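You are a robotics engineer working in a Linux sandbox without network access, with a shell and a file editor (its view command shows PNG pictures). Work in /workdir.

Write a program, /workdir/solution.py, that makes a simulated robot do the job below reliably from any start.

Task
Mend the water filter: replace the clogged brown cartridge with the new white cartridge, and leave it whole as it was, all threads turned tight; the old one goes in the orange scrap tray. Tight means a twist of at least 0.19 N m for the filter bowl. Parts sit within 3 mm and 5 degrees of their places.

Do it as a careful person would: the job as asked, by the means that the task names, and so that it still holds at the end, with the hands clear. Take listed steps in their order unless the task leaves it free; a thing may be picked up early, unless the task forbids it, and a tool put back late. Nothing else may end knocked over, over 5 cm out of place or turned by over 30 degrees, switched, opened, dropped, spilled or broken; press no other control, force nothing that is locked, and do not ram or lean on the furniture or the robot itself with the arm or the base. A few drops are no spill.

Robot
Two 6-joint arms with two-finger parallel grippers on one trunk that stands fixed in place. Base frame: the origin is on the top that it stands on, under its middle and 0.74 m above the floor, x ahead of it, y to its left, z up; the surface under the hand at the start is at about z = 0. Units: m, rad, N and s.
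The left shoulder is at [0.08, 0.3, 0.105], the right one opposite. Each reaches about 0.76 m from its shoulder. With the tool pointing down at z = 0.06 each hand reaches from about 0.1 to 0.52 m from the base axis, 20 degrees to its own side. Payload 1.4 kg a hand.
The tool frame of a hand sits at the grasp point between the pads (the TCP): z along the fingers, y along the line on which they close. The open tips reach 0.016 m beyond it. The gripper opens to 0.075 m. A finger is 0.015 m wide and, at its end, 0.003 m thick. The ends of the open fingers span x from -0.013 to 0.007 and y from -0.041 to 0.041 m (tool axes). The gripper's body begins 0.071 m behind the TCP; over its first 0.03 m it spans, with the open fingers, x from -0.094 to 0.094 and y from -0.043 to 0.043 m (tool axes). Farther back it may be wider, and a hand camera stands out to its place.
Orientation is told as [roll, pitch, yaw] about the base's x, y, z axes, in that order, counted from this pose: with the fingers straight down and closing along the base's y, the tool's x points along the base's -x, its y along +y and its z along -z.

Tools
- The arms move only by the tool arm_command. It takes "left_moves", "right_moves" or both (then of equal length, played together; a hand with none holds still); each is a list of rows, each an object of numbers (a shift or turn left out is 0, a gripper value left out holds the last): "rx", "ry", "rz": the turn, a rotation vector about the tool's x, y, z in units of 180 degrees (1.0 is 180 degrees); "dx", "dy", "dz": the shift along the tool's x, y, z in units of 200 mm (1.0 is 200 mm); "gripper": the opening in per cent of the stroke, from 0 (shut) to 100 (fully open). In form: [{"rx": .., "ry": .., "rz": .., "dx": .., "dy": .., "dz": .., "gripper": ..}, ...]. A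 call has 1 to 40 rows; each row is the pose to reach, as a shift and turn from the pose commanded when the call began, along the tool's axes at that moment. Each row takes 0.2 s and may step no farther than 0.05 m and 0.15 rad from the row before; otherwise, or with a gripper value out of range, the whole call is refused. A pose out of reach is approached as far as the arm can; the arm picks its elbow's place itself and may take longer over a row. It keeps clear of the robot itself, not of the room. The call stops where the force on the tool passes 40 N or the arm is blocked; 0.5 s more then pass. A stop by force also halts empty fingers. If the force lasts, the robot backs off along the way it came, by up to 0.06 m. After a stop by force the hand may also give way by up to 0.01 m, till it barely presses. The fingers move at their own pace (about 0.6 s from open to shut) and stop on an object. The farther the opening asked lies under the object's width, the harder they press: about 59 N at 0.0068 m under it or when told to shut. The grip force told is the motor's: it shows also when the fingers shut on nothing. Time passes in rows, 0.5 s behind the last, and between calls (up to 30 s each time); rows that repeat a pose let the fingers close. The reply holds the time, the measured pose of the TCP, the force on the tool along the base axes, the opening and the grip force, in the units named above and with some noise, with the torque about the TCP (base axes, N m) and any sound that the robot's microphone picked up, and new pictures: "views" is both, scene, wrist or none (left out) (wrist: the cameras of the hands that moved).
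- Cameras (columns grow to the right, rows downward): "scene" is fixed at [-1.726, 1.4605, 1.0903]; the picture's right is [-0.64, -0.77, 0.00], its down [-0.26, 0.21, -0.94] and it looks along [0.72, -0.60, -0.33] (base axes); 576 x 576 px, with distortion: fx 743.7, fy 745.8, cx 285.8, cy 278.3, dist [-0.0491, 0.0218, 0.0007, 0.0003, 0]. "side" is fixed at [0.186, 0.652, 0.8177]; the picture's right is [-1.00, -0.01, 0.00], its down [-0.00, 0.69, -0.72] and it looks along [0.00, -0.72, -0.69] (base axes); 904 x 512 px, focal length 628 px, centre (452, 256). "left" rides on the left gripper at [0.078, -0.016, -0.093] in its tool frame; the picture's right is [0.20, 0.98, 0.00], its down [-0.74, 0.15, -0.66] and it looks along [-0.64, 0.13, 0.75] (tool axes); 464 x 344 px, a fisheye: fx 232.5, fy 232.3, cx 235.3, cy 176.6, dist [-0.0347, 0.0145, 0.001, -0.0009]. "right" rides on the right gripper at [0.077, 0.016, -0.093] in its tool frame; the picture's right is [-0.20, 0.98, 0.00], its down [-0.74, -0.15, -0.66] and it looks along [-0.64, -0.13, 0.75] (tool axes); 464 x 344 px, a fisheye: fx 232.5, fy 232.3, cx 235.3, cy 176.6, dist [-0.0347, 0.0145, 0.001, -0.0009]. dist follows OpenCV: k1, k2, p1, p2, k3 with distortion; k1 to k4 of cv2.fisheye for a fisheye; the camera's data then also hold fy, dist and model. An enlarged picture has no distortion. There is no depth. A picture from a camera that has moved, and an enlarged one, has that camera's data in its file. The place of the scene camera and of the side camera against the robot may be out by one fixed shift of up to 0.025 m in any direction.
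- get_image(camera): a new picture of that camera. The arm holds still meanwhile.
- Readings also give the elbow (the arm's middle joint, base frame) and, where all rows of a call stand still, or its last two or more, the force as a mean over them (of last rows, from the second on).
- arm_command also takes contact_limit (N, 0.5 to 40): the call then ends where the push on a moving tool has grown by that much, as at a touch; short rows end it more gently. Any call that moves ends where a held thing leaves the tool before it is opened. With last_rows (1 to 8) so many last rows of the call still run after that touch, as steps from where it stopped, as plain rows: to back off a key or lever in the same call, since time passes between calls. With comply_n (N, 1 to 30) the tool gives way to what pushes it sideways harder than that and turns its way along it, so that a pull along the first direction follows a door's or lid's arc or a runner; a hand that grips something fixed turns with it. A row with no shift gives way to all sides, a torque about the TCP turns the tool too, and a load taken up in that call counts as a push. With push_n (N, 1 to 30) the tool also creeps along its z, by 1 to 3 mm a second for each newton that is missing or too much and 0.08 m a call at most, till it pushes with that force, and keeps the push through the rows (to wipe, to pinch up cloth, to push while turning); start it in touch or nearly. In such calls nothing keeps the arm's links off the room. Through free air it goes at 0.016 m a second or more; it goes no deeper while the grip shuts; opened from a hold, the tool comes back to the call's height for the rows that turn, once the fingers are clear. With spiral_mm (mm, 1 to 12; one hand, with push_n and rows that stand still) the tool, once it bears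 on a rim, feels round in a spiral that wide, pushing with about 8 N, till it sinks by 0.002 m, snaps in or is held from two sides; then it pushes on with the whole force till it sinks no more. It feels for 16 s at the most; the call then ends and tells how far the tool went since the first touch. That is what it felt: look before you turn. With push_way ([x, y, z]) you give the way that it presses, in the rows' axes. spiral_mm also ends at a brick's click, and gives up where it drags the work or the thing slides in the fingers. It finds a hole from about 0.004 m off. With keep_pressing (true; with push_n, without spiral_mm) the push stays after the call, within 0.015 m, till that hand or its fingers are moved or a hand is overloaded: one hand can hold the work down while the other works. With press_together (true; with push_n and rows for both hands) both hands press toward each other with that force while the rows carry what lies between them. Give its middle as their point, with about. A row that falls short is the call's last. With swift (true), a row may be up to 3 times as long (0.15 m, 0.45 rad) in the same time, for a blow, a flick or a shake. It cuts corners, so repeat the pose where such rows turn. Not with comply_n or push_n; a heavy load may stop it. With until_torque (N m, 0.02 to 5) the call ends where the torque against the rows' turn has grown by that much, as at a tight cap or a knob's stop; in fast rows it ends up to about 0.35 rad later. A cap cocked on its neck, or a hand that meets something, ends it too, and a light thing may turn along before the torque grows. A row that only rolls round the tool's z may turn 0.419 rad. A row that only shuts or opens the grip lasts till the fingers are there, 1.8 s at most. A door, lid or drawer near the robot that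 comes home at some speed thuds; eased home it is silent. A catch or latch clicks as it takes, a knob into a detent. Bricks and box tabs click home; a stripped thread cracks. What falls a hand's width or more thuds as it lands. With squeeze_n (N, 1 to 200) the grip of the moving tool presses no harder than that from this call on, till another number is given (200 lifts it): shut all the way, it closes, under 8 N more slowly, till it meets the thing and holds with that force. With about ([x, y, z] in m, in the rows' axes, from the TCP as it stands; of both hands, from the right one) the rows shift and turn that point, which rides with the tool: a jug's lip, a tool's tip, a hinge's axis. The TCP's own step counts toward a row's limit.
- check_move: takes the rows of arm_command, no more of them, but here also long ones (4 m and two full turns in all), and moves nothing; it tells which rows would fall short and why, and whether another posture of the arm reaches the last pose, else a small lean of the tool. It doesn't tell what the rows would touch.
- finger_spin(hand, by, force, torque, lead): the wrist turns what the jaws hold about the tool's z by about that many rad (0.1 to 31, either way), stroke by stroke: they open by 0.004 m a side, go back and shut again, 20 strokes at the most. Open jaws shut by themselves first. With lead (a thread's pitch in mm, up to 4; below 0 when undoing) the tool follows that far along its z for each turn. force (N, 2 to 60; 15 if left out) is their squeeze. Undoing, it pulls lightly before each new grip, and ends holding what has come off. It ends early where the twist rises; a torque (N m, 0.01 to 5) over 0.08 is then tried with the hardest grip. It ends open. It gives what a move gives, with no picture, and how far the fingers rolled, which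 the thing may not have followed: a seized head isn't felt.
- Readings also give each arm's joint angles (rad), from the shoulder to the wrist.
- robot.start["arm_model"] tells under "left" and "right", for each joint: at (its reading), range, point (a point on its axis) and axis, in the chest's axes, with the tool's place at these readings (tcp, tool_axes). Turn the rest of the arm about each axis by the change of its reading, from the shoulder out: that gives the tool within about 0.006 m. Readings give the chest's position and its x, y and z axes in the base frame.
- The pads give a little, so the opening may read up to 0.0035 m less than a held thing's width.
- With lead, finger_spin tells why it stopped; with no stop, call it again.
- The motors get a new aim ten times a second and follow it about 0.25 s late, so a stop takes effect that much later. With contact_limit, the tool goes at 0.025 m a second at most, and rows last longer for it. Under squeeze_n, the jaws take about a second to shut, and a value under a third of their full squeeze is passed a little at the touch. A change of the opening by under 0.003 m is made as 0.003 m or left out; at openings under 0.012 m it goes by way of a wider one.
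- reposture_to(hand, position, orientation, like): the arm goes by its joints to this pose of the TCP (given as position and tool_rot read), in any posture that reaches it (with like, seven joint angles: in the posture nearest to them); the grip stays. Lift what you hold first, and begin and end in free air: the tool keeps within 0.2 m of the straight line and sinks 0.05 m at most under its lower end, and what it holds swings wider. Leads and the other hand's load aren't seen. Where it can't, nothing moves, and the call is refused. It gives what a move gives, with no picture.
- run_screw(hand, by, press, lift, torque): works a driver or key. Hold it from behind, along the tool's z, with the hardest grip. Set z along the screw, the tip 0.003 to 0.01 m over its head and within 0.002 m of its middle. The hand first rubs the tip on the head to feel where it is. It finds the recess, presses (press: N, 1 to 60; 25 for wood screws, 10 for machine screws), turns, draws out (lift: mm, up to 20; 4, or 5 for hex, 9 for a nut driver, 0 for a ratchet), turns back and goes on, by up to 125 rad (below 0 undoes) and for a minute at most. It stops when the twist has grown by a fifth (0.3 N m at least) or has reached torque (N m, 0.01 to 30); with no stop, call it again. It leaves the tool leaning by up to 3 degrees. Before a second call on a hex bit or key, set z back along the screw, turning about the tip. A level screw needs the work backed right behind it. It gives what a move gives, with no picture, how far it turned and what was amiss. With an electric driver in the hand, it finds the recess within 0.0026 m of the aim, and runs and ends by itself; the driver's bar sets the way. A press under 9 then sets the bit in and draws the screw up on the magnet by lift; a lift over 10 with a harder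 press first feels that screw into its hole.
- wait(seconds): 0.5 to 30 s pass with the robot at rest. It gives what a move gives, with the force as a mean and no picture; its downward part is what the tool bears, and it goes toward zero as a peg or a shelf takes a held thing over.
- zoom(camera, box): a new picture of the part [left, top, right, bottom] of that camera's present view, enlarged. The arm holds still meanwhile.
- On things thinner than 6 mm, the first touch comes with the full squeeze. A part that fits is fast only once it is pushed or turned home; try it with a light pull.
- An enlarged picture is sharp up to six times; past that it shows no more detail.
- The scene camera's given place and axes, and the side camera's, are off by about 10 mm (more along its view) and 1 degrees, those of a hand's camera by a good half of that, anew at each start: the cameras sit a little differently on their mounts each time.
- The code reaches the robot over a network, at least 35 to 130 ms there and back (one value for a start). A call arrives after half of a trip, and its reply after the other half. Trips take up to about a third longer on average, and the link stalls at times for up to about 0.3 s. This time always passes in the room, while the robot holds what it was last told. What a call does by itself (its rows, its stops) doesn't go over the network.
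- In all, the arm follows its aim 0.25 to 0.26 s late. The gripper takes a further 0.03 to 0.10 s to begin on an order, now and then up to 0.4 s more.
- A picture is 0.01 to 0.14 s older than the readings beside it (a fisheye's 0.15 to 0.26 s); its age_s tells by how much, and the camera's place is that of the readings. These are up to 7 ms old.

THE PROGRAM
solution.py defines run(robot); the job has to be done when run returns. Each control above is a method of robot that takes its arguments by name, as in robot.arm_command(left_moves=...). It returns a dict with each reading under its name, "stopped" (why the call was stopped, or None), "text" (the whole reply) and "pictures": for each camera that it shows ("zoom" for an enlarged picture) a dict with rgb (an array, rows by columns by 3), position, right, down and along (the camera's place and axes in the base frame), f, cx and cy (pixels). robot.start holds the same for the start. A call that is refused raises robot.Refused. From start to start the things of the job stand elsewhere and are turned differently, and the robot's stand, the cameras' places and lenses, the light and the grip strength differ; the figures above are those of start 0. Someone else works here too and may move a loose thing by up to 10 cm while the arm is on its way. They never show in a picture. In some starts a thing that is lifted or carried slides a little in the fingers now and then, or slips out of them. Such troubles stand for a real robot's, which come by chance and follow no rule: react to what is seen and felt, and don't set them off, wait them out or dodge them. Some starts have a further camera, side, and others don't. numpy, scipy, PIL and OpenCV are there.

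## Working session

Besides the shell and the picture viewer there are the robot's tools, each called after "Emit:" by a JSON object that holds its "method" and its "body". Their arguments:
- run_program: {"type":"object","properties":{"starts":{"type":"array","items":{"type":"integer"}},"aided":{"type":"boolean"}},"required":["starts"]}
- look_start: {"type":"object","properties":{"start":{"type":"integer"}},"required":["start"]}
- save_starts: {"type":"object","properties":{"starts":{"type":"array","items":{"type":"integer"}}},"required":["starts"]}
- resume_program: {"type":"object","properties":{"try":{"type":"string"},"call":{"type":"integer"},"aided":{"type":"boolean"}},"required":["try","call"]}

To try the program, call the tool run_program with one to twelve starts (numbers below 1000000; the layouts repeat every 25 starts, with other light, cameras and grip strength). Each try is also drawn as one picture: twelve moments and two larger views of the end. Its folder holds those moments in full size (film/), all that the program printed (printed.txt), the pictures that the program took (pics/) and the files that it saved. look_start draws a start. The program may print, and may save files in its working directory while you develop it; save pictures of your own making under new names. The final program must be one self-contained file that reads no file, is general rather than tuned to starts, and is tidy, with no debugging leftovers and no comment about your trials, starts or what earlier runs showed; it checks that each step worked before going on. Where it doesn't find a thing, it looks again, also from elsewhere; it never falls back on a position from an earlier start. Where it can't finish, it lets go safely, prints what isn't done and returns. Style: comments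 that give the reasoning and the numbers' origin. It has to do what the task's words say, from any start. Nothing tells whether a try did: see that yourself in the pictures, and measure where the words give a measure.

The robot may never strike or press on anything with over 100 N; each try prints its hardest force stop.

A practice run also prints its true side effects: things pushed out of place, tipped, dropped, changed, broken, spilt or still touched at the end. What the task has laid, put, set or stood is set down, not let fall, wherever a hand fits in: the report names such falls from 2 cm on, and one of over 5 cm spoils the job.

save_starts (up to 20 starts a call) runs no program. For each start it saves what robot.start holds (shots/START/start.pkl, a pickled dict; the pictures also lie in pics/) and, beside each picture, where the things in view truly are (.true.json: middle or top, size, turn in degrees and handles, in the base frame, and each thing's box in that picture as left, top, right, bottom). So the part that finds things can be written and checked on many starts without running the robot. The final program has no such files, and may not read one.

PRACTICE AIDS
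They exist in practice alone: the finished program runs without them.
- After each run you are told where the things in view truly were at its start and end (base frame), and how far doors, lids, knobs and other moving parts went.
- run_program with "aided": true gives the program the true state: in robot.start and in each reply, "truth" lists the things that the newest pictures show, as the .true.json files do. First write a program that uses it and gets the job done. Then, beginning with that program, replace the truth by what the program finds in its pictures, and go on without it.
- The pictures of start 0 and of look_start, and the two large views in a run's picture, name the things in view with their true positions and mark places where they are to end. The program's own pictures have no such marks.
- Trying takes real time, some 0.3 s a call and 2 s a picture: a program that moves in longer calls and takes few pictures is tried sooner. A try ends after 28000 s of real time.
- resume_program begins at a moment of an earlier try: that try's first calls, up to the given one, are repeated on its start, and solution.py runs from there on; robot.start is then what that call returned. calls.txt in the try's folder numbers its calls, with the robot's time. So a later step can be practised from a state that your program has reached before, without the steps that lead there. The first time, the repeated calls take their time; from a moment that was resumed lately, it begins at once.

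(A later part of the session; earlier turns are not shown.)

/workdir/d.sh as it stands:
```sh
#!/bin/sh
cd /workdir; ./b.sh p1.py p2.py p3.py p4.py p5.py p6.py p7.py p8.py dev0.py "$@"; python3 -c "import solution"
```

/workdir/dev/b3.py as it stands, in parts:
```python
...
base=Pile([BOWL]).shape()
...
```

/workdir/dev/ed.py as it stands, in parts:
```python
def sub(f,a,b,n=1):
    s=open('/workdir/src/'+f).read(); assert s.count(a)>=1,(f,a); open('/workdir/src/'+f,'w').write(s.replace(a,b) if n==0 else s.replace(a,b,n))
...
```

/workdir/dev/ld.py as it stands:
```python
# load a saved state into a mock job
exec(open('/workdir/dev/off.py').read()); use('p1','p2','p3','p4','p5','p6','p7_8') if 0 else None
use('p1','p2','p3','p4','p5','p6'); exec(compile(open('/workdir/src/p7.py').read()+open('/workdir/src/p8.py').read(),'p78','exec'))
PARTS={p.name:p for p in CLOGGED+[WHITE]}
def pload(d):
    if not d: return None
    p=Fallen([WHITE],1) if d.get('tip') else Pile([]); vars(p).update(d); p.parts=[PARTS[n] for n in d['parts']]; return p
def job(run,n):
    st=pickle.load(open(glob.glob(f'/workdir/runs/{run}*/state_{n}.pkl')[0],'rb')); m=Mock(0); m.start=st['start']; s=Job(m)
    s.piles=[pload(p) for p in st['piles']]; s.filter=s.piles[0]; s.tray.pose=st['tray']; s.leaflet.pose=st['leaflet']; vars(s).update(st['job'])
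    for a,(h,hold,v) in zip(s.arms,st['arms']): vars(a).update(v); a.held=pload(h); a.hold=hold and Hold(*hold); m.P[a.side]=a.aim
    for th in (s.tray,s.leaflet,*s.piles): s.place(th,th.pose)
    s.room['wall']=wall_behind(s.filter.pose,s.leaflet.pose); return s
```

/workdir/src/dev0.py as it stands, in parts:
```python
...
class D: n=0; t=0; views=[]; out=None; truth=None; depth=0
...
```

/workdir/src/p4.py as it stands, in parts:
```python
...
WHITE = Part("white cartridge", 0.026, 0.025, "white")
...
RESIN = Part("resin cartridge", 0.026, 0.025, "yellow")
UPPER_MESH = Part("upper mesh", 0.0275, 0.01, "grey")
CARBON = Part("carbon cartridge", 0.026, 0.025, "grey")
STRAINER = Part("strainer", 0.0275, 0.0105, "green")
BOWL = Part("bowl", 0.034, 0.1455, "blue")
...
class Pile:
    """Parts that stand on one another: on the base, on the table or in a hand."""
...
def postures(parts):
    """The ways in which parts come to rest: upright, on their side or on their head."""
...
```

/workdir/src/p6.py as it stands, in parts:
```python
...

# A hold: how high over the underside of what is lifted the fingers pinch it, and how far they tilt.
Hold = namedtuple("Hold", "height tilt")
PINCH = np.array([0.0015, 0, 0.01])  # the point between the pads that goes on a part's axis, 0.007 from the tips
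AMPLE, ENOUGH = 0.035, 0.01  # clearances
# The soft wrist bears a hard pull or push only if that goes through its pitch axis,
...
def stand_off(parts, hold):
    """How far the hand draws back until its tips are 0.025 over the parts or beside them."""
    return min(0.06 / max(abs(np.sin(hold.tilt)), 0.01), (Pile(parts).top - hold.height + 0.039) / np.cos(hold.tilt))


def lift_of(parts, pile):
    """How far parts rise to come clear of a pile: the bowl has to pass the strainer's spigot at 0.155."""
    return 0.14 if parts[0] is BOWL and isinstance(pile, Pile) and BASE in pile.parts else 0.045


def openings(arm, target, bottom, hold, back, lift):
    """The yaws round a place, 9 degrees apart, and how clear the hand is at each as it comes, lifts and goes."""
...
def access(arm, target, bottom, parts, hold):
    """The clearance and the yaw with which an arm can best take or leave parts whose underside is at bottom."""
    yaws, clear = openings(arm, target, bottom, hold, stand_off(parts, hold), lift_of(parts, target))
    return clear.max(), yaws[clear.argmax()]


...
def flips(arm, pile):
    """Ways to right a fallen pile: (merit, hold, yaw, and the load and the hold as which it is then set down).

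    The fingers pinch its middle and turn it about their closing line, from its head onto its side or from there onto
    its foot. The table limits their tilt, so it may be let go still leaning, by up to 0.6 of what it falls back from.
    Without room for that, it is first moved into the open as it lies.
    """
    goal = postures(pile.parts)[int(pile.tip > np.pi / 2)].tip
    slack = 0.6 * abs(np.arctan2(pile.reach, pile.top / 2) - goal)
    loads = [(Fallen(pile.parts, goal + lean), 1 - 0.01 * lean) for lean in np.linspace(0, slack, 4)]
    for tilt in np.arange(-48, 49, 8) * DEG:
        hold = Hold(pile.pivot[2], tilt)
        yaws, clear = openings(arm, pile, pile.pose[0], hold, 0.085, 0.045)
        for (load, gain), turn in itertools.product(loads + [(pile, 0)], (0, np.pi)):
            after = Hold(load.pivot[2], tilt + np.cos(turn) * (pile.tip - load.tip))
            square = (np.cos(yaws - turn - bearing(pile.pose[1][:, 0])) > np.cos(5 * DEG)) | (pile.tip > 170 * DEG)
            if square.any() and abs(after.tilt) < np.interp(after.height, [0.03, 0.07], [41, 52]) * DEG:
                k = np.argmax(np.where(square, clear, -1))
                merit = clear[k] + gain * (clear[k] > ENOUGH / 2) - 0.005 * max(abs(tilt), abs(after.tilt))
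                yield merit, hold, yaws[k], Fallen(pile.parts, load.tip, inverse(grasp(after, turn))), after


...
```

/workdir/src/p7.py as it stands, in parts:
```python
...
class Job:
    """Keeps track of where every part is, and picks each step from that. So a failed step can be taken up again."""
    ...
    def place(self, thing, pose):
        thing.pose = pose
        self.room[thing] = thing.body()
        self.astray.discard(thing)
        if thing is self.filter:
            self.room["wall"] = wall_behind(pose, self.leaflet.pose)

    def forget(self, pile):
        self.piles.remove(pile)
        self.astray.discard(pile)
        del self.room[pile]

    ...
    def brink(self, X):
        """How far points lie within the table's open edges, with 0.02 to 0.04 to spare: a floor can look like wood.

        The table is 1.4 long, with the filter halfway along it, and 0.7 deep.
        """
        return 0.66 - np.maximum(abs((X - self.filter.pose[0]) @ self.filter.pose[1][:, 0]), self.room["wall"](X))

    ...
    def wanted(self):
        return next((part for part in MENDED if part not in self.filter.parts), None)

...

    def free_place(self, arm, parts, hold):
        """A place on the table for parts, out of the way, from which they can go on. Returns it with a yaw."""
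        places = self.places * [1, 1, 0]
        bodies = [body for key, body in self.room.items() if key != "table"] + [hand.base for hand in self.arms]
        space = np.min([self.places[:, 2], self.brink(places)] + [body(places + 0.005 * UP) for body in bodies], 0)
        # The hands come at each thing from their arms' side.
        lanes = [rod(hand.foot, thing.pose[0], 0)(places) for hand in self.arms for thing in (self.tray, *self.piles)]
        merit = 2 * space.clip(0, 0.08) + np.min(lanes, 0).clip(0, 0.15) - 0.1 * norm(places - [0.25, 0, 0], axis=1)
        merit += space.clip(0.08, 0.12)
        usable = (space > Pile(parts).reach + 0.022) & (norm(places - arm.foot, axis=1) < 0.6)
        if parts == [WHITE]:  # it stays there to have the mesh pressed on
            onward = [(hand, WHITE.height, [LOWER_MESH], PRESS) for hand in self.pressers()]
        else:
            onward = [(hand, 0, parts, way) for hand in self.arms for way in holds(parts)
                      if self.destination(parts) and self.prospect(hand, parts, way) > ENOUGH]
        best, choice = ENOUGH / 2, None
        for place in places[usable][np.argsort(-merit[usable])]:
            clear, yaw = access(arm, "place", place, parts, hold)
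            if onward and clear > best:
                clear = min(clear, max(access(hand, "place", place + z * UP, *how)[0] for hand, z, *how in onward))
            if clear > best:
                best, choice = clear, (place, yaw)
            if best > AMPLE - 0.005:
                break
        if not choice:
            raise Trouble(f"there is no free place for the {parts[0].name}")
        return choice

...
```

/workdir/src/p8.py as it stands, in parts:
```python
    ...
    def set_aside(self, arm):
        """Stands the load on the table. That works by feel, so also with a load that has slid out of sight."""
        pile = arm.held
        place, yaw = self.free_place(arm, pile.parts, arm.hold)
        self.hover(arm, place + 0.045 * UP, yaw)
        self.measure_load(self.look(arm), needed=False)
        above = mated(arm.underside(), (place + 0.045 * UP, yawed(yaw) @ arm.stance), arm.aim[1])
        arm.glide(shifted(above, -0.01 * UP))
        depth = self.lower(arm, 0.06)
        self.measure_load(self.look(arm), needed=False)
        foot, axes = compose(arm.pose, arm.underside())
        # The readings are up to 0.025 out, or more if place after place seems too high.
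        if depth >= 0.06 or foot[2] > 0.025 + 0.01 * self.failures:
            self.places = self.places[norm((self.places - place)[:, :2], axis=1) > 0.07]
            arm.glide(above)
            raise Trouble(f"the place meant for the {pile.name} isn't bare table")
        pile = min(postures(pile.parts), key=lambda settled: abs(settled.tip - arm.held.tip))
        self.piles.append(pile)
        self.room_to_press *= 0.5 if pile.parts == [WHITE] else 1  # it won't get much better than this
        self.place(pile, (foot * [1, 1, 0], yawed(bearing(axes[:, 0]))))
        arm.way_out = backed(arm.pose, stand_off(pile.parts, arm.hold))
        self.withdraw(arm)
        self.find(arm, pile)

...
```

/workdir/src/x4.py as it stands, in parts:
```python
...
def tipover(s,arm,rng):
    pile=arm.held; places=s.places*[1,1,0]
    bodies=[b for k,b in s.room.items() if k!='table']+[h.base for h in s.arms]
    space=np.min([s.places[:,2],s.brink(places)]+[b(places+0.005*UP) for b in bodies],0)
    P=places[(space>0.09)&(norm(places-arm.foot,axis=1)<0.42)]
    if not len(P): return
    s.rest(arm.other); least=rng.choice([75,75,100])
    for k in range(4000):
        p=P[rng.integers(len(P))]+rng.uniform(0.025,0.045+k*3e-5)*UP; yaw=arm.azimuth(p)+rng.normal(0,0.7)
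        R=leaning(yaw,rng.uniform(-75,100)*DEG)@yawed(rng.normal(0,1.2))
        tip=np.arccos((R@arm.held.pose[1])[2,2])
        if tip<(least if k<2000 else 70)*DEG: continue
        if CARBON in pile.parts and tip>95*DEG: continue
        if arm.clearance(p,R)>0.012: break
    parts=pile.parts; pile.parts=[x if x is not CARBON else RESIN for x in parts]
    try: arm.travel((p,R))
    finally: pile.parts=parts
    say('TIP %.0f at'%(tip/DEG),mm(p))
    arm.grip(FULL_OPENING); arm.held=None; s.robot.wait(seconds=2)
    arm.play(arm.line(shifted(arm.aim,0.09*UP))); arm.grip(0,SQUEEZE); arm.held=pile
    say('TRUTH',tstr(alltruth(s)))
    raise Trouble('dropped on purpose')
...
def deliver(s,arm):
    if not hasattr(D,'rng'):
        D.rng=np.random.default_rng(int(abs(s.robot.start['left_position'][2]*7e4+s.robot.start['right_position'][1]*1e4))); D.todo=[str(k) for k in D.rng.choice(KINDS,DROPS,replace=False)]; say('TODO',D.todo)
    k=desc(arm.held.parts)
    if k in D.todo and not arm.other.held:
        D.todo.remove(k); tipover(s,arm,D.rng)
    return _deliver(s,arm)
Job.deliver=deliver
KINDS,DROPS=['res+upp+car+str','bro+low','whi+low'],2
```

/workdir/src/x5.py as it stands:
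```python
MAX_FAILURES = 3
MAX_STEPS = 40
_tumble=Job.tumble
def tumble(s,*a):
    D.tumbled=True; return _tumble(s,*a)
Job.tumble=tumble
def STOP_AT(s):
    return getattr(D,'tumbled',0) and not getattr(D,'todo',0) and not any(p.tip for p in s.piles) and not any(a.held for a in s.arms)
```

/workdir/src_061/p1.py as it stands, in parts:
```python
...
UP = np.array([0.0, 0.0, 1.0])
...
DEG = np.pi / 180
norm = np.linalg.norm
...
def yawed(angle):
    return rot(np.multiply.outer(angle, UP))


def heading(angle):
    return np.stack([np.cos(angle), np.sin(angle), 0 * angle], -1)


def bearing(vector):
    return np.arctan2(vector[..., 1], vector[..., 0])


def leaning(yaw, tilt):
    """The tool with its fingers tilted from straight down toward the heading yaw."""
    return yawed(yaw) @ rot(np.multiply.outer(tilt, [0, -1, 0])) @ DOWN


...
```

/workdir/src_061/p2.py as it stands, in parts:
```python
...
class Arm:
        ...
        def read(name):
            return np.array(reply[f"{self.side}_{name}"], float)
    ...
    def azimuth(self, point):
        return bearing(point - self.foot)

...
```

```bash
cd /workdir; grep -n "free_place\|stand_off\|Hold(" dev/*.py src/dev0.py | cut -c1-140 | head -20; cat dev/all.sh; cat > /tmp/e5.py <<'E'
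exec(open('dev/ed.py').read())
sub('p6.py','''# A hold: how high over the underside of what is lifted the fingers pinch it, and how far they tilt.
Hold = namedtuple("Hold", "height tilt")
''','''# A hold: how high over the underside of what is lifted the fingers pinch it, and how far they tilt.
# A fallen pile is pinched in its middle, so whichever way it is turned, it rises as far over the fingers.
Hold = namedtuple("Hold", "height tilt middle", defaults=[False])
''')
sub('p6.py','''    return min(0.06 / max(abs(np.sin(hold.tilt)), 0.01), (Pile(parts).top - hold.height + 0.039) / np.cos(hold.tilt))
''','''    over = hold.height if hold.middle else Pile(parts).top - hold.height
    return min(0.06 / max(abs(np.sin(hold.tilt)), 0.01), (over + 0.039) / np.cos(hold.tilt))
''')
sub('p6.py','''after = Hold(load.pivot[2], tilt + np.cos(turn) * (pile.tip - load.tip))''','''after = Hold(load.pivot[2], tilt + np.cos(turn) * (pile.tip - load.tip), middle=True)''')
sub('p7.py','''    def free_place(self, arm, parts, hold):
        """A place on the table for parts, out of the way, from which they can go on. Returns it with a yaw."""
        places = self.places * [1, 1, 0]
''','''    def free_place(self, arm, load, hold):
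        """A place on the table for a load, out of the way, from which it can go on. Returns it with a yaw."""
        parts, places = load.parts, self.places * [1, 1, 0]
''')
sub('p7.py','''        usable = (space > Pile(parts).reach + 0.022) & (norm(places - arm.foot, axis=1) < 0.6)
''','''        span = max(load.reach, load.top / 2 * np.sin(load.tip))
        usable = (space > span + 0.022) & (norm(places - arm.foot, axis=1) < 0.6)
''')
sub('p7.py','''            clear, yaw = access(arm, "place", place, parts, hold)
''','''            yaws, clear = openings(arm, "place", place, hold, stand_off(parts, hold), lift_of(parts, None))
            if load.tip > np.pi / 4:  # with its head pointing away from the arm, the hand couldn't right it
                clear -= 0.02 * (leaning(yaws, hold.tilt) @ load.pose[1][:, 0] @ heading(arm.azimuth(place)) > 0.2)
            clear, yaw = clear.max(), yaws[clear.argmax()]
''')
sub('p8.py','self.free_place(arm, pile.parts, arm.hold)','self.free_place(arm, pile, arm.hold)')
E
python3 /tmp/e5.py; awk 'length>120{print FILENAME": "$0}' src/p?.py; cat > dev/q64.py <<'E'
exec(open('/workdir/dev/ld.py').read())
rng=np.random.default_rng(1)
# random fallen piles in the open: how many moves until they stand
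s=job('070_start264',681); s.forget(s.piles[1]); res=[]
P=s.places[(s.places[:,2]>0.09)&(s.brink(s.places)>0.08)]*[1,1,0]
P=P[np.min([b(P+0.005*UP) for k,b in s.room.items() if k!='table']+[a.base(P) for a in s.arms],0)>0.1]
P=P[np.min([norm(P-a.foot,axis=1) for a in s.arms],0)<0.45]
for n in range(int(sys.argv[1])):
    parts,k=[([BOWL],1),([CARBON,STRAINER],1),([RESIN,UPPER_MESH],2),([WHITE],2)][n%4]
    pile=postures(parts)[k]; s.piles.append(pile); s.place(pile,(P[rng.integers(len(P))],yawed(rng.uniform(0,6.28)))); log=[pile.name[:4],'(%.2f %.2f)'%tuple(pile.pose[0][:2])]; t=time.time()
    for _ in range(5):
        m,hold,yaw,load,after,a=max([(*w,a) for a in s.arms for w in flips(a,pile)],key=lambda w:w[0])
        if m<-0.005: log.append('STUCK'); break
        s.forget(pile); log.append('%s%d>%d tip%d'%(a.side[0],round(hold.tilt/DEG),after.tilt/DEG,round(load.tip/DEG)))
        try: place,yaw=s.free_place(a,load,after)
        except Trouble: log.append('NOPLACE'); pile=None; break
        ax=leaning(yaw,after.tilt)@load.pose[1]; pile=min(postures(parts),key=lambda q:abs(q.tip-load.tip)); s.piles.append(pile); s.place(pile,(place,yawed(bearing(ax[:,0]))))
        if not pile.tip: log.append('ok'); break
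    if pile: s.forget(pile)
    print(*log,'%.0fs'%(time.time()-t),sep=' | ')
E
python3 dev/q64.py 28; ./d.sh x5.py
```

```text
dev/c5.py:11:    for a in s.arms: o.append([access(a,w,w.pose[0],[WHITE],Hold(.012+.004*(abs(t)>40),t*DEG))[0]*1000 for t in tilts])
dev/ld.py:11:    for a,(h,hold,v) in zip(s.arms,st['arms']): vars(a).update(v); a.held=pload(h); a.hold=hold and Hold(*hold); m.P[a.side]=a.
dev/m2.py:8:            c,y=access(a,j.filter,j.filter.pose[0]+BOWL_SEAT*UP,[BOWL],Hold(.078,tilt*DEG)); out.append('%s%d:%d(%d)'%(a.side[0]
dev/q23.py:13:for a,(h,hold,v) in zip(arms,st['arms']): vars(a).update(v); a.held=pload(h); a.hold=hold and Hold(*hold)
dev/q3.py:6:    r=R[min(R,key=lambda m:abs(m-int(n)))]; v=mkview(r); a=v.arm; a.held=Pile([BOWL],compose(inverse(v.tool),r['fits'][0][1])); 
dev/q61.py:10:        yaws,clear=openings(a,'place',a.foot+r*heading(-0.3),Hold(h,tilt*DEG),0.06,0.045); ok=clear>0.005
dev/q63.py:8:            try: print(s.free_place(a,pile.parts,after),end=' ')
dev/q64.py:7:        c,y=access(a,'place',a.foot+r*heading(0.0),[BOWL],Hold(0.073,tilt*DEG)); row.append('%3d/%4d'%(c*1000,y/DEG))
dev/q64.py:8:    try: f=s.free_place(a,[BOWL],Hold(0.073,tilt*DEG))
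dev/s1.py:10:    for a,(h,hold,v) in zip(s.arms,st['arms']): vars(a).update(v); a.held=pload(h); a.hold=hold and Hold(*hold); m.P[a.side]=a.
src/dev0.py:86:            for a,(h,hold,v) in zip(s.arms,st['arms']): vars(a).update(v); a.held=pload(h); a.hold=hold and Hold(*hold)
cd /workdir; ./b.sh p1.py p2.py p3.py p4.py p5.py p6.py p7.py p8.py; a=${1:-0}; (python3 dev/m1.py $(seq $a $((a+12))) > /tmp/a.txt 2>&1 &  python3 dev/m1.py $(seq $((a+13)) $((a+24))) > /tmp/b.txt 2>&1; wait); cat /tmp/a.txt /tmp/b.txt | sed 's/ take//g; s/aside//g' | cut -c1-320
bowl | (0.29 0.14) | l8>8 tip90 | r24>24 tip90 | l24>-50 tip15 | ok | 3s
carb | (0.29 0.28) | l8>8 tip86 | r40>-34 tip11 | ok | 1s
resi | (0.41 0.36) | l-24>39 tip97 | l8>8 tip86 | r40>-34 tip12 | ok | 3s
whit | (0.49 0.19) | l40>-39 tip100 | r32>-32 tip26 | ok | 4s
bowl | (0.24 0.22) | l0>0 tip90 | l24>-50 tip15 | ok | 1s
carb | (0.41 0.39) | l40>-34 tip11 | ok | 0s
resi | (0.18 0.02) | l8>8 tip161 | r40>-35 tip86 | r16>-35 tip35 | ok | 3s
whit | (0.15 -0.73) | r40>-39 tip100 | r16>-35 tip39 | ok | 3s
bowl | (0.41 0.33) | l-16>-16 tip90 | l-8>-8 tip90 | r40>-50 tip0 | ok | 2s
carb | (0.27 -0.65) | r40>-34 tip11 | ok | 0s
resi | (0.21 0.14) | l-24>39 tip97 | l8>8 tip86 | r40>-34 tip12 | ok | 3s
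whit | (0.29 -0.62) | r40>-39 tip100 | r16>-35 tip39 | ok | 3s
bowl | (0.46 0.22) | l-40>50 tip0 | ok | 0s
carb | (0.24 -0.65) | r16>16 tip86 | r-16>35 tip34 | ok | 1s
resi | (0.15 0.11) | l32>-37 tip92 | l-16>35 tip35 | ok | 2s
whit | (0.24 0.25) | r40>-39 tip100 | r16>-35 tip39 | ok | 3s
bowl | (0.38 0.30) | l-24>50 tip15 | ok | 0s
carb | (0.49 0.25) | l40>-34 tip11 | ok | 0s
resi | (0.46 0.30) | l16>16 tip161 | r40>-35 tip86 | r16>-35 tip35 | ok | 3s
whit | (0.24 0.22) | r40>-39 tip100 | r16>-35 tip39 | ok | 3s
bowl | (0.27 0.33) | l8>8 tip90 | r24>24 tip90 | l24>-50 tip15 | ok | 2s
carb | (0.29 0.30) | l40>-34 tip11 | ok | 0s
resi | (0.29 -0.62) | r-16>-16 tip161 | r-8>-8 tip161 | r24>-39 tip97 | r16>-35 tip35 | ok | 4s
whit | (0.41 -0.56) | r40>-39 tip100 | r16>-35 tip39 | ok | 3s
bowl | (0.27 0.36) | l24>-50 tip15 | ok | 1s
carb | (0.15 -0.70) | r40>-34 tip11 | ok | 0s
resi | (0.27 0.11) | r24>-39 tip97 | r16>-35 tip35 | ok | 3s
whit | (0.15 0.11) | r40>-39 tip100 | r16>-35 tip39 | ok | 3s
```

Emit:
{"method": "resume_program", "body": {"try": "054_start264", "call": 637, "aided": true}}

```text
start 264: the program ran to its end; ended at 1034 s after 173 calls; force stops 0; side effects: none; picture: runs/071_start264/film.png
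truly, at the start (base frame, m): white cartridge middle [0.233, -0.359, 0.016], turned 84.0 degrees; mesh screen middle [0.165, -0.17, 0.076], turned -90.0 degrees; resin cartridge middle [0.165, -0.17, 0.093], turned -90.0 degrees; mesh screen middle [0.165, -0.17, 0.111], turned -90.0 degrees; carbon cartridge middle [0.165, -0.17, 0.128], turned -90.0 degrees; top strainer middle [0.165, -0.17, 0.146], turned -90.0 degrees; filter bowl middle [0.165, -0.17, 0.107], turned -90.0 degrees; clogged brown cartridge middle [0.165, -0.17, 0.058], turned -90.0 degrees; orange scrap tray top [0.083, -0.521, 0.004], turned -91.0 degrees; filter leaflet middle [0.42, -0.194, 0.133], turned -78.0 degrees; orange scrap tray middle [0.083, -0.521, 0.014], turned -91.0 degrees
truly, at the end (base frame, m): white cartridge middle [0.166, -0.17, 0.058], turned 168.0 degrees; mesh screen middle [0.166, -0.17, 0.076], turned -86.0 degrees; resin cartridge middle [0.166, -0.171, 0.093], turned -88.0 degrees; mesh screen middle [0.166, -0.171, 0.111], turned -89.0 degrees; carbon cartridge middle [0.167, -0.17, 0.128], turned -88.0 degrees; top strainer middle [0.167, -0.17, 0.146], turned -88.0 degrees; filter bowl middle [0.165, -0.17, 0.107], turned -58.0 degrees; clogged brown cartridge middle [0.086, -0.521, 0.02], turned -109.0 degrees; orange scrap tray top [0.083, -0.521, 0.004], turned -91.0 degrees; filter leaflet middle [0.42, -0.194, 0.133], turned -78.0 degrees; orange scrap tray middle [0.083, -0.521, 0.014], turned -91.0 degrees
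The filter is whole and tight. The brown cartridge is in the tray.
```

```bash
cd /workdir; grep -E "TROUBLE|> (tumble|examine|set_aside|seek|take|stack)|STEP|thud|force|twist|END" runs/071_start264/dev.txt | cut -c1-170 | head -40; grep LOOK runs/071_start264/dev.txt | grep -o "bowl([^)]*)" | uniq | tr '\n' ' '
```

```text
 635    0.0  STEP ['bas+whi+low+res+upp+car+str'] ['bow', None]
 635    0.0  > stack left filter -1.3356
 674  810.4  STEP ['bas+whi+low+res+upp+car+str+bow'] [None, None]
 801 1020.1   > twist left 
 803 1022.5   < twist 0.4467
 808 1033.5  END real 299 cpu 6
bowl(148 -101 248 t1 y-58) bowl(167 -177 255 t1 y-57) bowl(171 -173 250 t0 y-57) bowl(167 -172 249 t1 y-58) bowl(163 -171 228 t0 y-58) bowl(165 -174 234 t0 y-58) bowl(168 -172 229 t0 y-58) bowl(169 -171 202 t1 y-58) bowl(168 -171 204 t0 y-58) bowl(167 -172 183 t0 y-58) bowl(167 -170 158 t1 y-57) bowl(168 -171 135 t1 y-58) bowl(168 -171 125 t1 y-58) bowl(168 -170 123 t1 y-58) bowl(166 -170 124 t1 y-58) bowl(166 -171 124 t1 y-58) bowl(165 -170 113 t0 y-58) bowl(165 -170 112 t0 y-146) bowl(165 -170 112 t0 y126) bowl(165 -170 111 t0 y36) bowl(165 -170 111 t0 y-53) bowl(165 -170 110 t0 y-144) bowl(165 -170 110 t0 y126) bowl(165 -170 109 t0 y36) bowl(165 -170 109 t0 y-53) bowl(165 -170 108 t0 y-145) bowl(165 -170 108 t0 y126) bowl(165 -170 107 t0 y36) bowl(165 -170 107 t0 y-53) 
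```

```bash
cd /workdir; python3 - <<'E'
s=open('/workdir/src/x4.py').read()
s=s.replace("KINDS,DROPS=['res+upp+car+str','bro+low','whi+low'],2","KINDS,DROPS=['bro+low','whi+low','bow'],3")
s=s.replace("if k in D.todo and not arm.other.held:","if k in D.todo and not arm.other.held and not isinstance(arm.held,Fallen) and (k!='bow' or s.wanted() is BOWL):")
s=s.replace("P=places[(space>0.09)&(norm(places-arm.foot,axis=1)<0.42)]","P=places[(space>0.09)&(norm(places-arm.foot,axis=1)<0.36)]")
s=s.replace("R=leaning(yaw,rng.uniform(-75,100)*DEG)@yawed(rng.normal(0,1.2))","R=leaning(yaw,rng.uniform(-75,100)*DEG)@yawed(rng.normal(0,0.1 if k<1500 else 1.2))")
s=s.replace("least=rng.choice([75,75,100])","least=rng.choice([70,70,100]) if BOWL not in pile.parts else 80")
s=s.replace("if tip<(least if k<2000 else 70)*DEG","if tip<(least if k<700 else 68)*DEG")
s+='''
_tumble=Job.tumble
def tumble(s,*a):
    D.tumbled=True; return _tumble(s,*a)
Job.tumble=tumble
def STOP_AT(s):
    return getattr(D,'tumbled',0) and not getattr(D,'todo',0) and not any(p.tip for p in s.piles) and not any(a.held for a in s.arms)
'''
open('/workdir/src/x4.py','w').write(s)
E
./d.sh x4.py
```

```text
(no output)
```

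Emit:
{"method": "run_program", "body": {"starts": [415,416,417,418,419,420], "aided": true}}

```text
start 415: the program ran to its end; ended at 990 s after 792 calls; force stops 0; side effects: none; picture: runs/072_start415/film.png
truly, at the start (base frame, m): white cartridge middle [0.022, 0.156, 0.016], turned 152.0 degrees; mesh screen middle [0.165, 0.13, 0.076], turned -90.0 degrees; resin cartridge middle [0.165, 0.13, 0.093], turned -90.0 degrees; mesh screen middle [0.165, 0.13, 0.111], turned -90.0 degrees; carbon cartridge middle [0.165, 0.13, 0.128], turned -90.0 degrees; top strainer middle [0.165, 0.13, 0.146], turned -90.0 degrees; filter bowl middle [0.165, 0.13, 0.107], turned -90.0 degrees; clogged brown cartridge middle [0.165, 0.13, 0.058], turned -90.0 degrees; orange scrap tray top [0.173, -0.121, 0.004], turned 160.0 degrees; filter leaflet middle [0.417, 0.25, 0.133], turned -97.0 degrees; orange scrap tray middle [0.173, -0.121, 0.014], turned 160.0 degrees
truly, at the end (base frame, m): 
Planning anew: the white cartridge stands 0.019 m from where it was seen.
Trying again: dropped on purpose.
Trying again: dropped on purpose.
Trying again: the white cartridge didn't come up.
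Trying again: the white cartridge didn't come up.
Not done, since the white cartridge didn't come up: the filter lacks the white cartridge, lower mesh, resin cartridge, upper mesh, carbon cartridge, strainer, bowl.

start 416: the program ran to its end; ended at 1722 s after 1358 calls; force stops 0; side effects: wf bowl on the floor; picture: runs/072_start416/film.png
truly, at the start (base frame, m): white cartridge middle [0.06, -0.147, 0.016], turned -34.0 degrees; mesh screen middle [0.165, -0.07, 0.076], turned -90.0 degrees; resin cartridge middle [0.165, -0.07, 0.093], turned -90.0 degrees; mesh screen middle [0.165, -0.07, 0.111], turned -90.0 degrees; carbon cartridge middle [0.165, -0.07, 0.128], turned -90.0 degrees; top strainer middle [0.165, -0.07, 0.146], turned -90.0 degrees; filter bowl middle [0.165, -0.07, 0.107], turned -90.0 degrees; clogged brown cartridge middle [0.165, -0.07, 0.058], turned -90.0 degrees; orange scrap tray top [0.204, -0.241, 0.004], turned -71.0 degrees; orange scrap tray middle [0.204, -0.241, 0.014], turned -71.0 degrees; filter leaflet middle [0.452, -0.164, 0.133], turned -102.0 degrees
truly, at the end (base frame, m): 
Planning anew: the white cartridge stands 0.026 m from where it was seen.
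Planning anew: the white cartridge stands 0.031 m from where it was seen.
Trying again: the brown cartridge slipped out.
Planning anew: the brown cartridge stands 0.036 m from where it was seen.
Trying again: dropped on purpose.
Trying again: dropped on purpose.
Trying again: dropped on purpose.
Trying again: the bowl is nowhere to be seen.
Trying again: the bowl is nowhere to be seen.
Not done, since the bowl is nowhere to be seen: the filter lacks the bowl.

start 417: the program ran to its end; ended at 1810 s after 1646 calls; force stops 0; side effects: none; picture: runs/072_start417/film.png
truly, at the start (base frame, m): white cartridge middle [0.018, -0.152, 0.016], turned 46.0 degrees; mesh screen middle [0.165, -0.07, 0.076], turned -90.0 degrees; resin cartridge middle [0.165, -0.07, 0.093], turned -90.0 degrees; mesh screen middle [0.165, -0.07, 0.111], turned -90.0 degrees; carbon cartridge middle [0.165, -0.07, 0.128], turned -90.0 degrees; top strainer middle [0.165, -0.07, 0.146], turned -90.0 degrees; filter bowl middle [0.165, -0.07, 0.107], turned -90.0 degrees; clogged brown cartridge middle [0.165, -0.07, 0.058], turned -90.0 degrees; orange scrap tray top [0.287, -0.374, 0.004], turned -82.0 degrees; orange scrap tray middle [0.287, -0.374, 0.014], turned -82.0 degrees; filter leaflet middle [0.4, -0.07, 0.133], turned -86.0 degrees
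truly, at the end (base frame, m): white cartridge middle [0.164, -0.07, 0.058], turned -79.0 degrees; mesh screen middle [0.165, -0.071, 0.076], turned 31.0 degrees; resin cartridge middle [0.165, -0.071, 0.093], turned -90.0 degrees; mesh screen middle [0.165, -0.071, 0.111], turned -90.0 degrees; carbon cartridge middle [0.165, -0.07, 0.128], turned -91.0 degrees; top strainer middle [0.165, -0.07, 0.146], turned -91.0 degrees; filter bowl middle [0.324, 0.305, 0.034], turned 10.0 degrees; clogged brown cartridge middle [0.281, -0.376, 0.02], turned -118.0 degrees; orange scrap tray top [0.287, -0.374, 0.004], turned -82.0 degrees; orange scrap tray middle [0.287, -0.374, 0.014], turned -82.0 degrees
Trying again: dropped on purpose.
Trying again: dropped on purpose.
Trying again: dropped on purpose.
Not done, since the job takes too many steps: the filter lacks the bowl.

start 418: the program ran to its end; ended at 773 s after 548 calls; force stops 0; side effects: none; picture: runs/072_start418/film.png
truly, at the start (base frame, m): white cartridge middle [0.0, -0.151, 0.016], turned 143.0 degrees; mesh screen middle [0.165, 0.03, 0.076], turned -90.0 degrees; resin cartridge middle [0.165, 0.03, 0.093], turned -90.0 degrees; mesh screen middle [0.165, 0.03, 0.111], turned -90.0 degrees; carbon cartridge middle [0.165, 0.03, 0.128], turned -90.0 degrees; top strainer middle [0.165, 0.03, 0.146], turned -90.0 degrees; filter bowl middle [0.165, 0.03, 0.107], turned -90.0 degrees; clogged brown cartridge middle [0.165, 0.03, 0.058], turned -90.0 degrees; orange scrap tray top [0.259, -0.26, 0.004], turned -57.0 degrees; orange scrap tray middle [0.259, -0.26, 0.014], turned -57.0 degrees; filter leaflet middle [0.424, 0.112, 0.133], turned -74.0 degrees
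truly, at the end (base frame, m): white cartridge middle [0.155, -0.121, 0.016], turned 57.0 degrees; mesh screen middle [0.154, 0.609, 0.009], turned 152.0 degrees; resin cartridge middle [0.406, 0.5, 0.016], turned -56.0 degrees; mesh screen middle [0.406, 0.5, 0.034], turned -56.0 degrees; carbon cartridge middle [0.405, 0.5, 0.051], turned -56.0 degrees; top strainer middle [0.405, 0.499, 0.069], turned -56.0 degrees; filter bowl middle [0.227, 0.471, 0.073], turned -162.0 degrees; clogged brown cartridge middle [0.154, 0.608, 0.026], turned 152.0 degrees; orange scrap tray top [0.259, -0.26, 0.004], turned -57.0 degrees; orange scrap tray middle [0.259, -0.26, 0.014], turned -57.0 degrees; filter leaflet middle [0.424, 0.112, 0.133], turned -74.0 degrees
Trying again: dropped on purpose.
Planning anew: the brown cartridge stands 0.028 m from where it was seen.
Planning anew: the brown cartridge stands 0.026 m from where it was seen.
Planning anew: the brown cartridge was lost from sight.
Planning anew: the brown cartridge lies 162 degrees off the way it was seen.
Planning anew: the brown cartridge was lost from sight.
Planning anew: the brown cartridge was lost from sight.
Trying again: the left hand was stopped: out of reach.
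Planning anew: the brown cartridge lies 165 degrees off the way it was seen.
Planning anew: the brown cartridge was lost from sight.
Planning anew: the brown cartridge lies 165 degrees off the way it was seen.
Planning anew: the brown cartridge was lost from sight.
Trying again: the left hand was stopped: out of reach.
Not done, since the brown cartridge lies 160 degrees off the way it was seen: the filter lacks the white cartridge, lower mesh, resin cartridge, upper mesh, carbon cartridge, strainer, bowl; the brown cartridge isn't in the tray.

start 419: the program ran to its end; ended at 1889 s after 1866 calls; force stops 0; side effects: none; picture: runs/072_start419/film.png
truly, at the start (base frame, m): white cartridge middle [0.024, 0.098, 0.016], turned 114.0 degrees; mesh screen middle [0.165, 0.23, 0.076], turned -90.0 degrees; resin cartridge middle [0.165, 0.229, 0.093], turned -91.0 degrees; mesh screen middle [0.166, 0.229, 0.111], turned -91.0 degrees; carbon cartridge middle [0.166, 0.228, 0.128], turned -94.0 degrees; top strainer middle [0.166, 0.229, 0.146], turned -93.0 degrees; filter bowl middle [0.165, 0.23, 0.107], turned -87.0 degrees; clogged brown cartridge middle [0.165, 0.23, 0.058], turned -90.0 degrees; orange scrap tray top [0.159, -0.108, 0.004], turned -93.0 degrees; filter leaflet middle [0.393, 0.096, 0.133], turned -103.0 degrees; orange scrap tray middle [0.159, -0.108, 0.014], turned -93.0 degrees
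truly, at the end (base frame, m): white cartridge middle [0.165, 0.231, 0.058], turned -113.0 degrees; mesh screen middle [0.164, 0.231, 0.076], turned 43.0 degrees; resin cartridge middle [0.164, 0.23, 0.093], turned -99.0 degrees; mesh screen middle [0.164, 0.23, 0.111], turned -99.0 degrees; carbon cartridge middle [0.164, 0.229, 0.128], turned -99.0 degrees; top strainer middle [0.164, 0.23, 0.146], turned -98.0 degrees; filter bowl middle [0.322, -0.259, 0.034], turned 2.0 degrees; clogged brown cartridge middle [0.159, -0.106, 0.02], turned 71.0 degrees; orange scrap tray top [0.159, -0.108, 0.004], turned -93.0 degrees; filter leaflet middle [0.393, 0.096, 0.133], turned -103.0 degrees
Trying again: dropped on purpose.
Trying again: dropped on purpose.
Trying again: dropped on purpose.
Not done, since the job takes too many steps: the filter lacks the bowl.

start 420: the program ran to its end; ended at 929 s after 778 calls; force stops 0; side effects: none; picture: runs/072_start420/film.png
truly, at the start (base frame, m): white cartridge middle [0.07, 0.098, 0.016], turned -46.0 degrees; mesh screen middle [0.165, 0.23, 0.076], turned -90.0 degrees; resin cartridge middle [0.165, 0.229, 0.093], turned -91.0 degrees; mesh screen middle [0.166, 0.229, 0.111], turned -91.0 degrees; carbon cartridge middle [0.166, 0.228, 0.128], turned -94.0 degrees; top strainer middle [0.166, 0.229, 0.146], turned -93.0 degrees; filter bowl middle [0.165, 0.23, 0.107], turned -87.0 degrees; clogged brown cartridge middle [0.165, 0.23, 0.058], turned -90.0 degrees; orange scrap tray top [0.224, -0.088, 0.004], turned -78.0 degrees; filter leaflet middle [0.41, 0.33, 0.133], turned -88.0 degrees; orange scrap tray middle [0.224, -0.088, 0.014], turned -78.0 degrees
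truly, at the end (base frame, m): white cartridge middle [0.159, 0.497, 0.026], turned -104.0 degrees; mesh screen middle [0.159, 0.497, 0.009], turned -24.0 degrees; resin cartridge middle [0.439, -0.283, 0.016], turned 176.0 degrees; mesh screen middle [0.438, -0.283, 0.034], turned 176.0 degrees; carbon cartridge middle [0.438, -0.283, 0.051], turned 174.0 degrees; top strainer middle [0.438, -0.283, 0.069], turned 174.0 degrees; filter bowl middle [0.438, -0.111, 0.073], turned -138.0 degrees; clogged brown cartridge middle [0.225, -0.088, 0.02], turned 47.0 degrees; orange scrap tray top [0.224, -0.088, 0.004], turned -78.0 degrees; filter leaflet middle [0.41, 0.33, 0.133], turned -88.0 degrees
Trying again: dropped on purpose.
Trying again: dropped on purpose.
Trying again: the white cartridge didn't come up.
Trying again: the white cartridge didn't come up.
Not done, since the white cartridge didn't come up: the filter lacks the white cartridge, lower mesh, resin cartridge, upper mesh, carbon cartridge, strainer, bowl.
```

```bash
cd /workdir; for s in 415 417 418 419 420 416; do echo == $s; grep -E "TIP|TRUTH|TROUBLE|> (tumble|examine|set_aside|seek)|thud" runs/072_start$s/dev.txt | awk '/TIP/{f=1} f' | sed -E 's/(tray|resi|carb|top )\([^)]*\) ?//g' | cut -c1-175 | head -34; done
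```

```text
== 415
 394  498.5  TIP 71 at [126.0 640.0 66.1]
 401  507.1  TRUTH whit(22 156 16 t0) brow(157 631 26 t87) mesh(150 615 27 t87) mesh(409 -283 34 t0) bowl(406 -111 73 t0 y-117)
 404  510.2  > seek brown cartridge
 444  573.9   > examine brown cartridge brown cartridge tip161  
 447  588.2  > tumble bro
 461  605.9  > set_aside left
 618  776.7  TIP 73 at [182.0 556.0 63.3]
 625  785.4  TRUTH 
 628  788.6  > seek white cartridge
 668  854.7   > examine white cartridge white cartridge tip161  
 709  911.6   ! TROUBLE the white cartridge didn't come up
 751  947.7   ! TROUBLE the white cartridge didn't come up
 787  981.2   ! TROUBLE the white cartridge didn't come up
== 417
 411  548.7  TIP 71 at [350.0 472.0 100.8]
 418  557.4  TRUTH whit(157 105 16 t0) brow(391 513 16 t0) mesh(391 513 34 t0) mesh(464 333 34 t0) bowl(291 274 73 t0 y86)
 421  560.8  > seek brown cartridge
 461  622.0   > examine brown cartridge brown cartridge  
 586  782.4  TIP 72 at [182.0 -620.0 64.8]
 593  791.9  TRUTH brow(281 -376 20 t180) whit(183 -628 26 t89) mesh(194 -614 27 t89) mesh(464 333 34 t0) bowl(291 274 73 t0 y86)
 596  795.1  > seek white cartridge
 638  861.1   > examine white cartridge white cartridge tip86  
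 641  875.7  > tumble whi
 661  897.4  > set_aside right
 806 1048.7  TIP 83 at [182.0 416.0 63.5]
 813 1057.0  TRUTH brow(281 -376 20 t180) bowl(199 411 34 t90 y-141) whit(164 -70 58 t0) mesh(165 -71 76 t0) mesh(165 -71 111 t0) 
 816 1060.4  > seek bowl
 856 1123.9   > examine bowl bowl tip90  
 859 1134.9  > tumble bow
 877 1156.5  > set_aside left
 902 1183.2  > tumble bow
 916 1201.4  > set_aside left
 940 1222.2  > tumble bow
 962 1237.6  > set_aside left
 986 1256.3  > tumble bow
1010 1273.7  > set_aside left
1034 1293.1  > tumble bow
1046 1303.7  > set_aside left
1070 1323.5  > tumble bow
1082 1333.7  > set_aside left
1107 1354.2  > tumble bow
1123 1366.9  > set_aside left
1148 1386.8  > tumble bow
1168 1402.0  > set_aside left
1193 1421.7  > tumble bow
1205 1432.0  > set_aside left
1230 1452.6  > tumble bow
1244 1464.2  > set_aside left
== 418
 310  474.7  TIP 73 at [154.0 584.0 112.0]
 317  483.9  TRUTH mesh(116 537 10 t161) whit(155 -121 16 t0) brow(112 533 27 t161) mesh(406 500 34 t0) bowl(227 471 73 t0 y-162)
 320  487.3  > seek brown cartridge
 360  551.5   > examine brown cartridge brown cartridge tip161  
 363  567.2  > tumble bro
 367  575.9   ! TROUBLE the brown cartridge stands 0.028 m from where it was seen
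 367  575.9  > tumble bro
 393  597.6  > set_aside left
 416  618.5   ! TROUBLE the brown cartridge stands 0.026 m from where it was seen
 416  618.5  > tumble bro
 436  637.2  > set_aside left
 458  655.7  > tumble bro
 464  666.4    ! TROUBLE the brown cartridge was lost from sight
 464  666.4   ! TROUBLE the brown cartridge was lost from sight
 464  666.4  > tumble bro
 468  669.2   ! TROUBLE the brown cartridge lies 162 degrees off the way it was seen
 468  669.2  > tumble bro
 478  680.0    ! TROUBLE the brown cartridge was lost from sight
 478  680.0   ! TROUBLE the brown cartridge was lost from sight
 481  684.2  > tumble bro
 493  693.2    ! TROUBLE the brown cartridge was lost from sight
 493  693.2   ! TROUBLE the brown cartridge was lost from sight
 496  697.4  > tumble bro
 501  704.0    ! TROUBLE the left hand was stopped: out of reach
 501  704.0   ! TROUBLE the left hand was stopped: out of reach
 501  704.0  > tumble bro
 505  713.5   ! TROUBLE the brown cartridge lies 165 degrees off the way it was seen
 505  713.5  > tumble bro
 513  726.8    ! TROUBLE the brown cartridge was lost from sight
 513  726.8   ! TROUBLE the brown cartridge was lost from sight
 516  730.4  > tumble bro
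 520  732.7   ! TROUBLE the brown cartridge lies 165 degrees off the way it was seen
 520  732.7  > tumble bro
 534  746.3    ! TROUBLE the brown cartridge was lost from sight
== 419
 486  556.2  TIP 73 at [378.0 444.0 78.1]
 493  564.8  TRUTH whit(233 472 16 t0) brow(431 430 16 t0) mesh(431 430 34 t0) mesh(551 -340 34 t0) bowl(358 -282 73 t0 y-168)
 496  567.8  > seek brown cartridge
 536  627.4   > examine brown cartridge brown cartridge  
 539  641.5   > examine brown cartridge brown cartridge  
 588  711.6   > examine brown cartridge brown cartridge  
 774  900.4  TIP 84 at [322.0 528.0 79.3]
 781  909.0  TRUTH whit(299 643 16 t0) brow(159 -106 20 t180) mesh(298 643 34 t0) mesh(551 -340 34 t0) bowl(358 -282 73 t0 y-168)
 784  912.0  > seek white cartridge
 824  975.0   > examine white cartridge white cartridge  
 968 1134.3  TIP 88 at [322.0 -312.0 59.9]
 975 1142.7  TRUTH brow(159 -106 20 t180) bowl(329 -315 34 t90 y-163) whit(165 231 58 t0) mesh(164 231 76 t0) mesh(164 230 111 t0) 
 978 1145.7  > seek bowl
1020 1210.1   > examine bowl bowl tip90  
1023 1220.0  > tumble bow
1039 1235.2  > set_aside right
1063 1257.8  > tumble bow
1085 1280.2  > set_aside right
1108 1298.1  > tumble bow
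1130 1313.7  > set_aside right
1153 1331.1  > tumble bow
1169 1349.3  > set_aside right
1194 1368.0  > tumble bow
1218 1390.9  > set_aside right
1242 1408.9  > tumble bow
1258 1426.5  > set_aside right
1283 1445.1  > tumble bow
1307 1462.3  > set_aside right
1332 1480.8  > tumble bow
1350 1494.7  > set_aside right
1375 1513.2  > tumble bow
1387 1523.7  > set_aside right
1411 1541.4  > tumble bow
1425 1553.0  > set_aside right
== 420
 379  468.9  TIP 69 at [210.0 500.0 68.8]
 386  477.3  TRUTH whit(70 98 16 t0) brow(274 504 16 t0) mesh(274 504 34 t0) mesh(438 -283 34 t0) bowl(438 -111 73 t0 y-138)
 389  480.5  > seek brown cartridge
 429  540.9   > examine brown cartridge brown cartridge  
 448  572.5  > set_aside left
 593  716.6  TIP 73 at [210.0 472.0 61.8]
 600  725.3  TRUTH mesh(165 509 9 t180) brow(225 -88 20 t180) whit(165 509 26 t180) mesh(438 -283 34 t0) bowl(438 -111 73 t0 y-138)
 603  728.3  > seek white cartridge
 643  790.5   > examine white cartridge white cartridge tip161  
 684  847.5   ! TROUBLE the white cartridge didn't come up
 728  883.3   ! TROUBLE the white cartridge didn't come up
 773  921.8   ! TROUBLE the white cartridge didn't come up
== 416
 664  835.0  TIP 71 at [182.0 444.0 77.1]
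 671  843.3  TRUTH whit(318 390 16 t0) brow(175 503 16 t0) mesh(174 503 34 t0) mesh(466 190 34 t0) bowl(292 127 73 t0 y67)
 674  846.4  > seek brown cartridge
 714  908.5   > examine brown cartridge brown cartridge  
 874 1063.1  TIP 68 at [210.0 500.0 59.7]
 881 1071.3  TRUTH 
 884 1074.3  > seek white cartridge
 924 1137.5   > examine white cartridge white cartridge tip86  
 927 1156.8  > tumble whi
 947 1175.9  > set_aside left
1088 1322.6  TIP 90 at [238.0 -508.0 64.8]
1095 1330.8  TRUTH 
1098 1333.8  > seek bowl
1100 1339.6   NOTE None ['heard: thud, thud']
1186 1460.4   ! TROUBLE the bowl is nowhere to be seen
1186 1460.4  > seek bowl
1272 1590.5   ! TROUBLE the bowl is nowhere to be seen
1272 1590.5  > seek bowl
1358 1722.1   ! TROUBLE the bowl is nowhere to be seen
```

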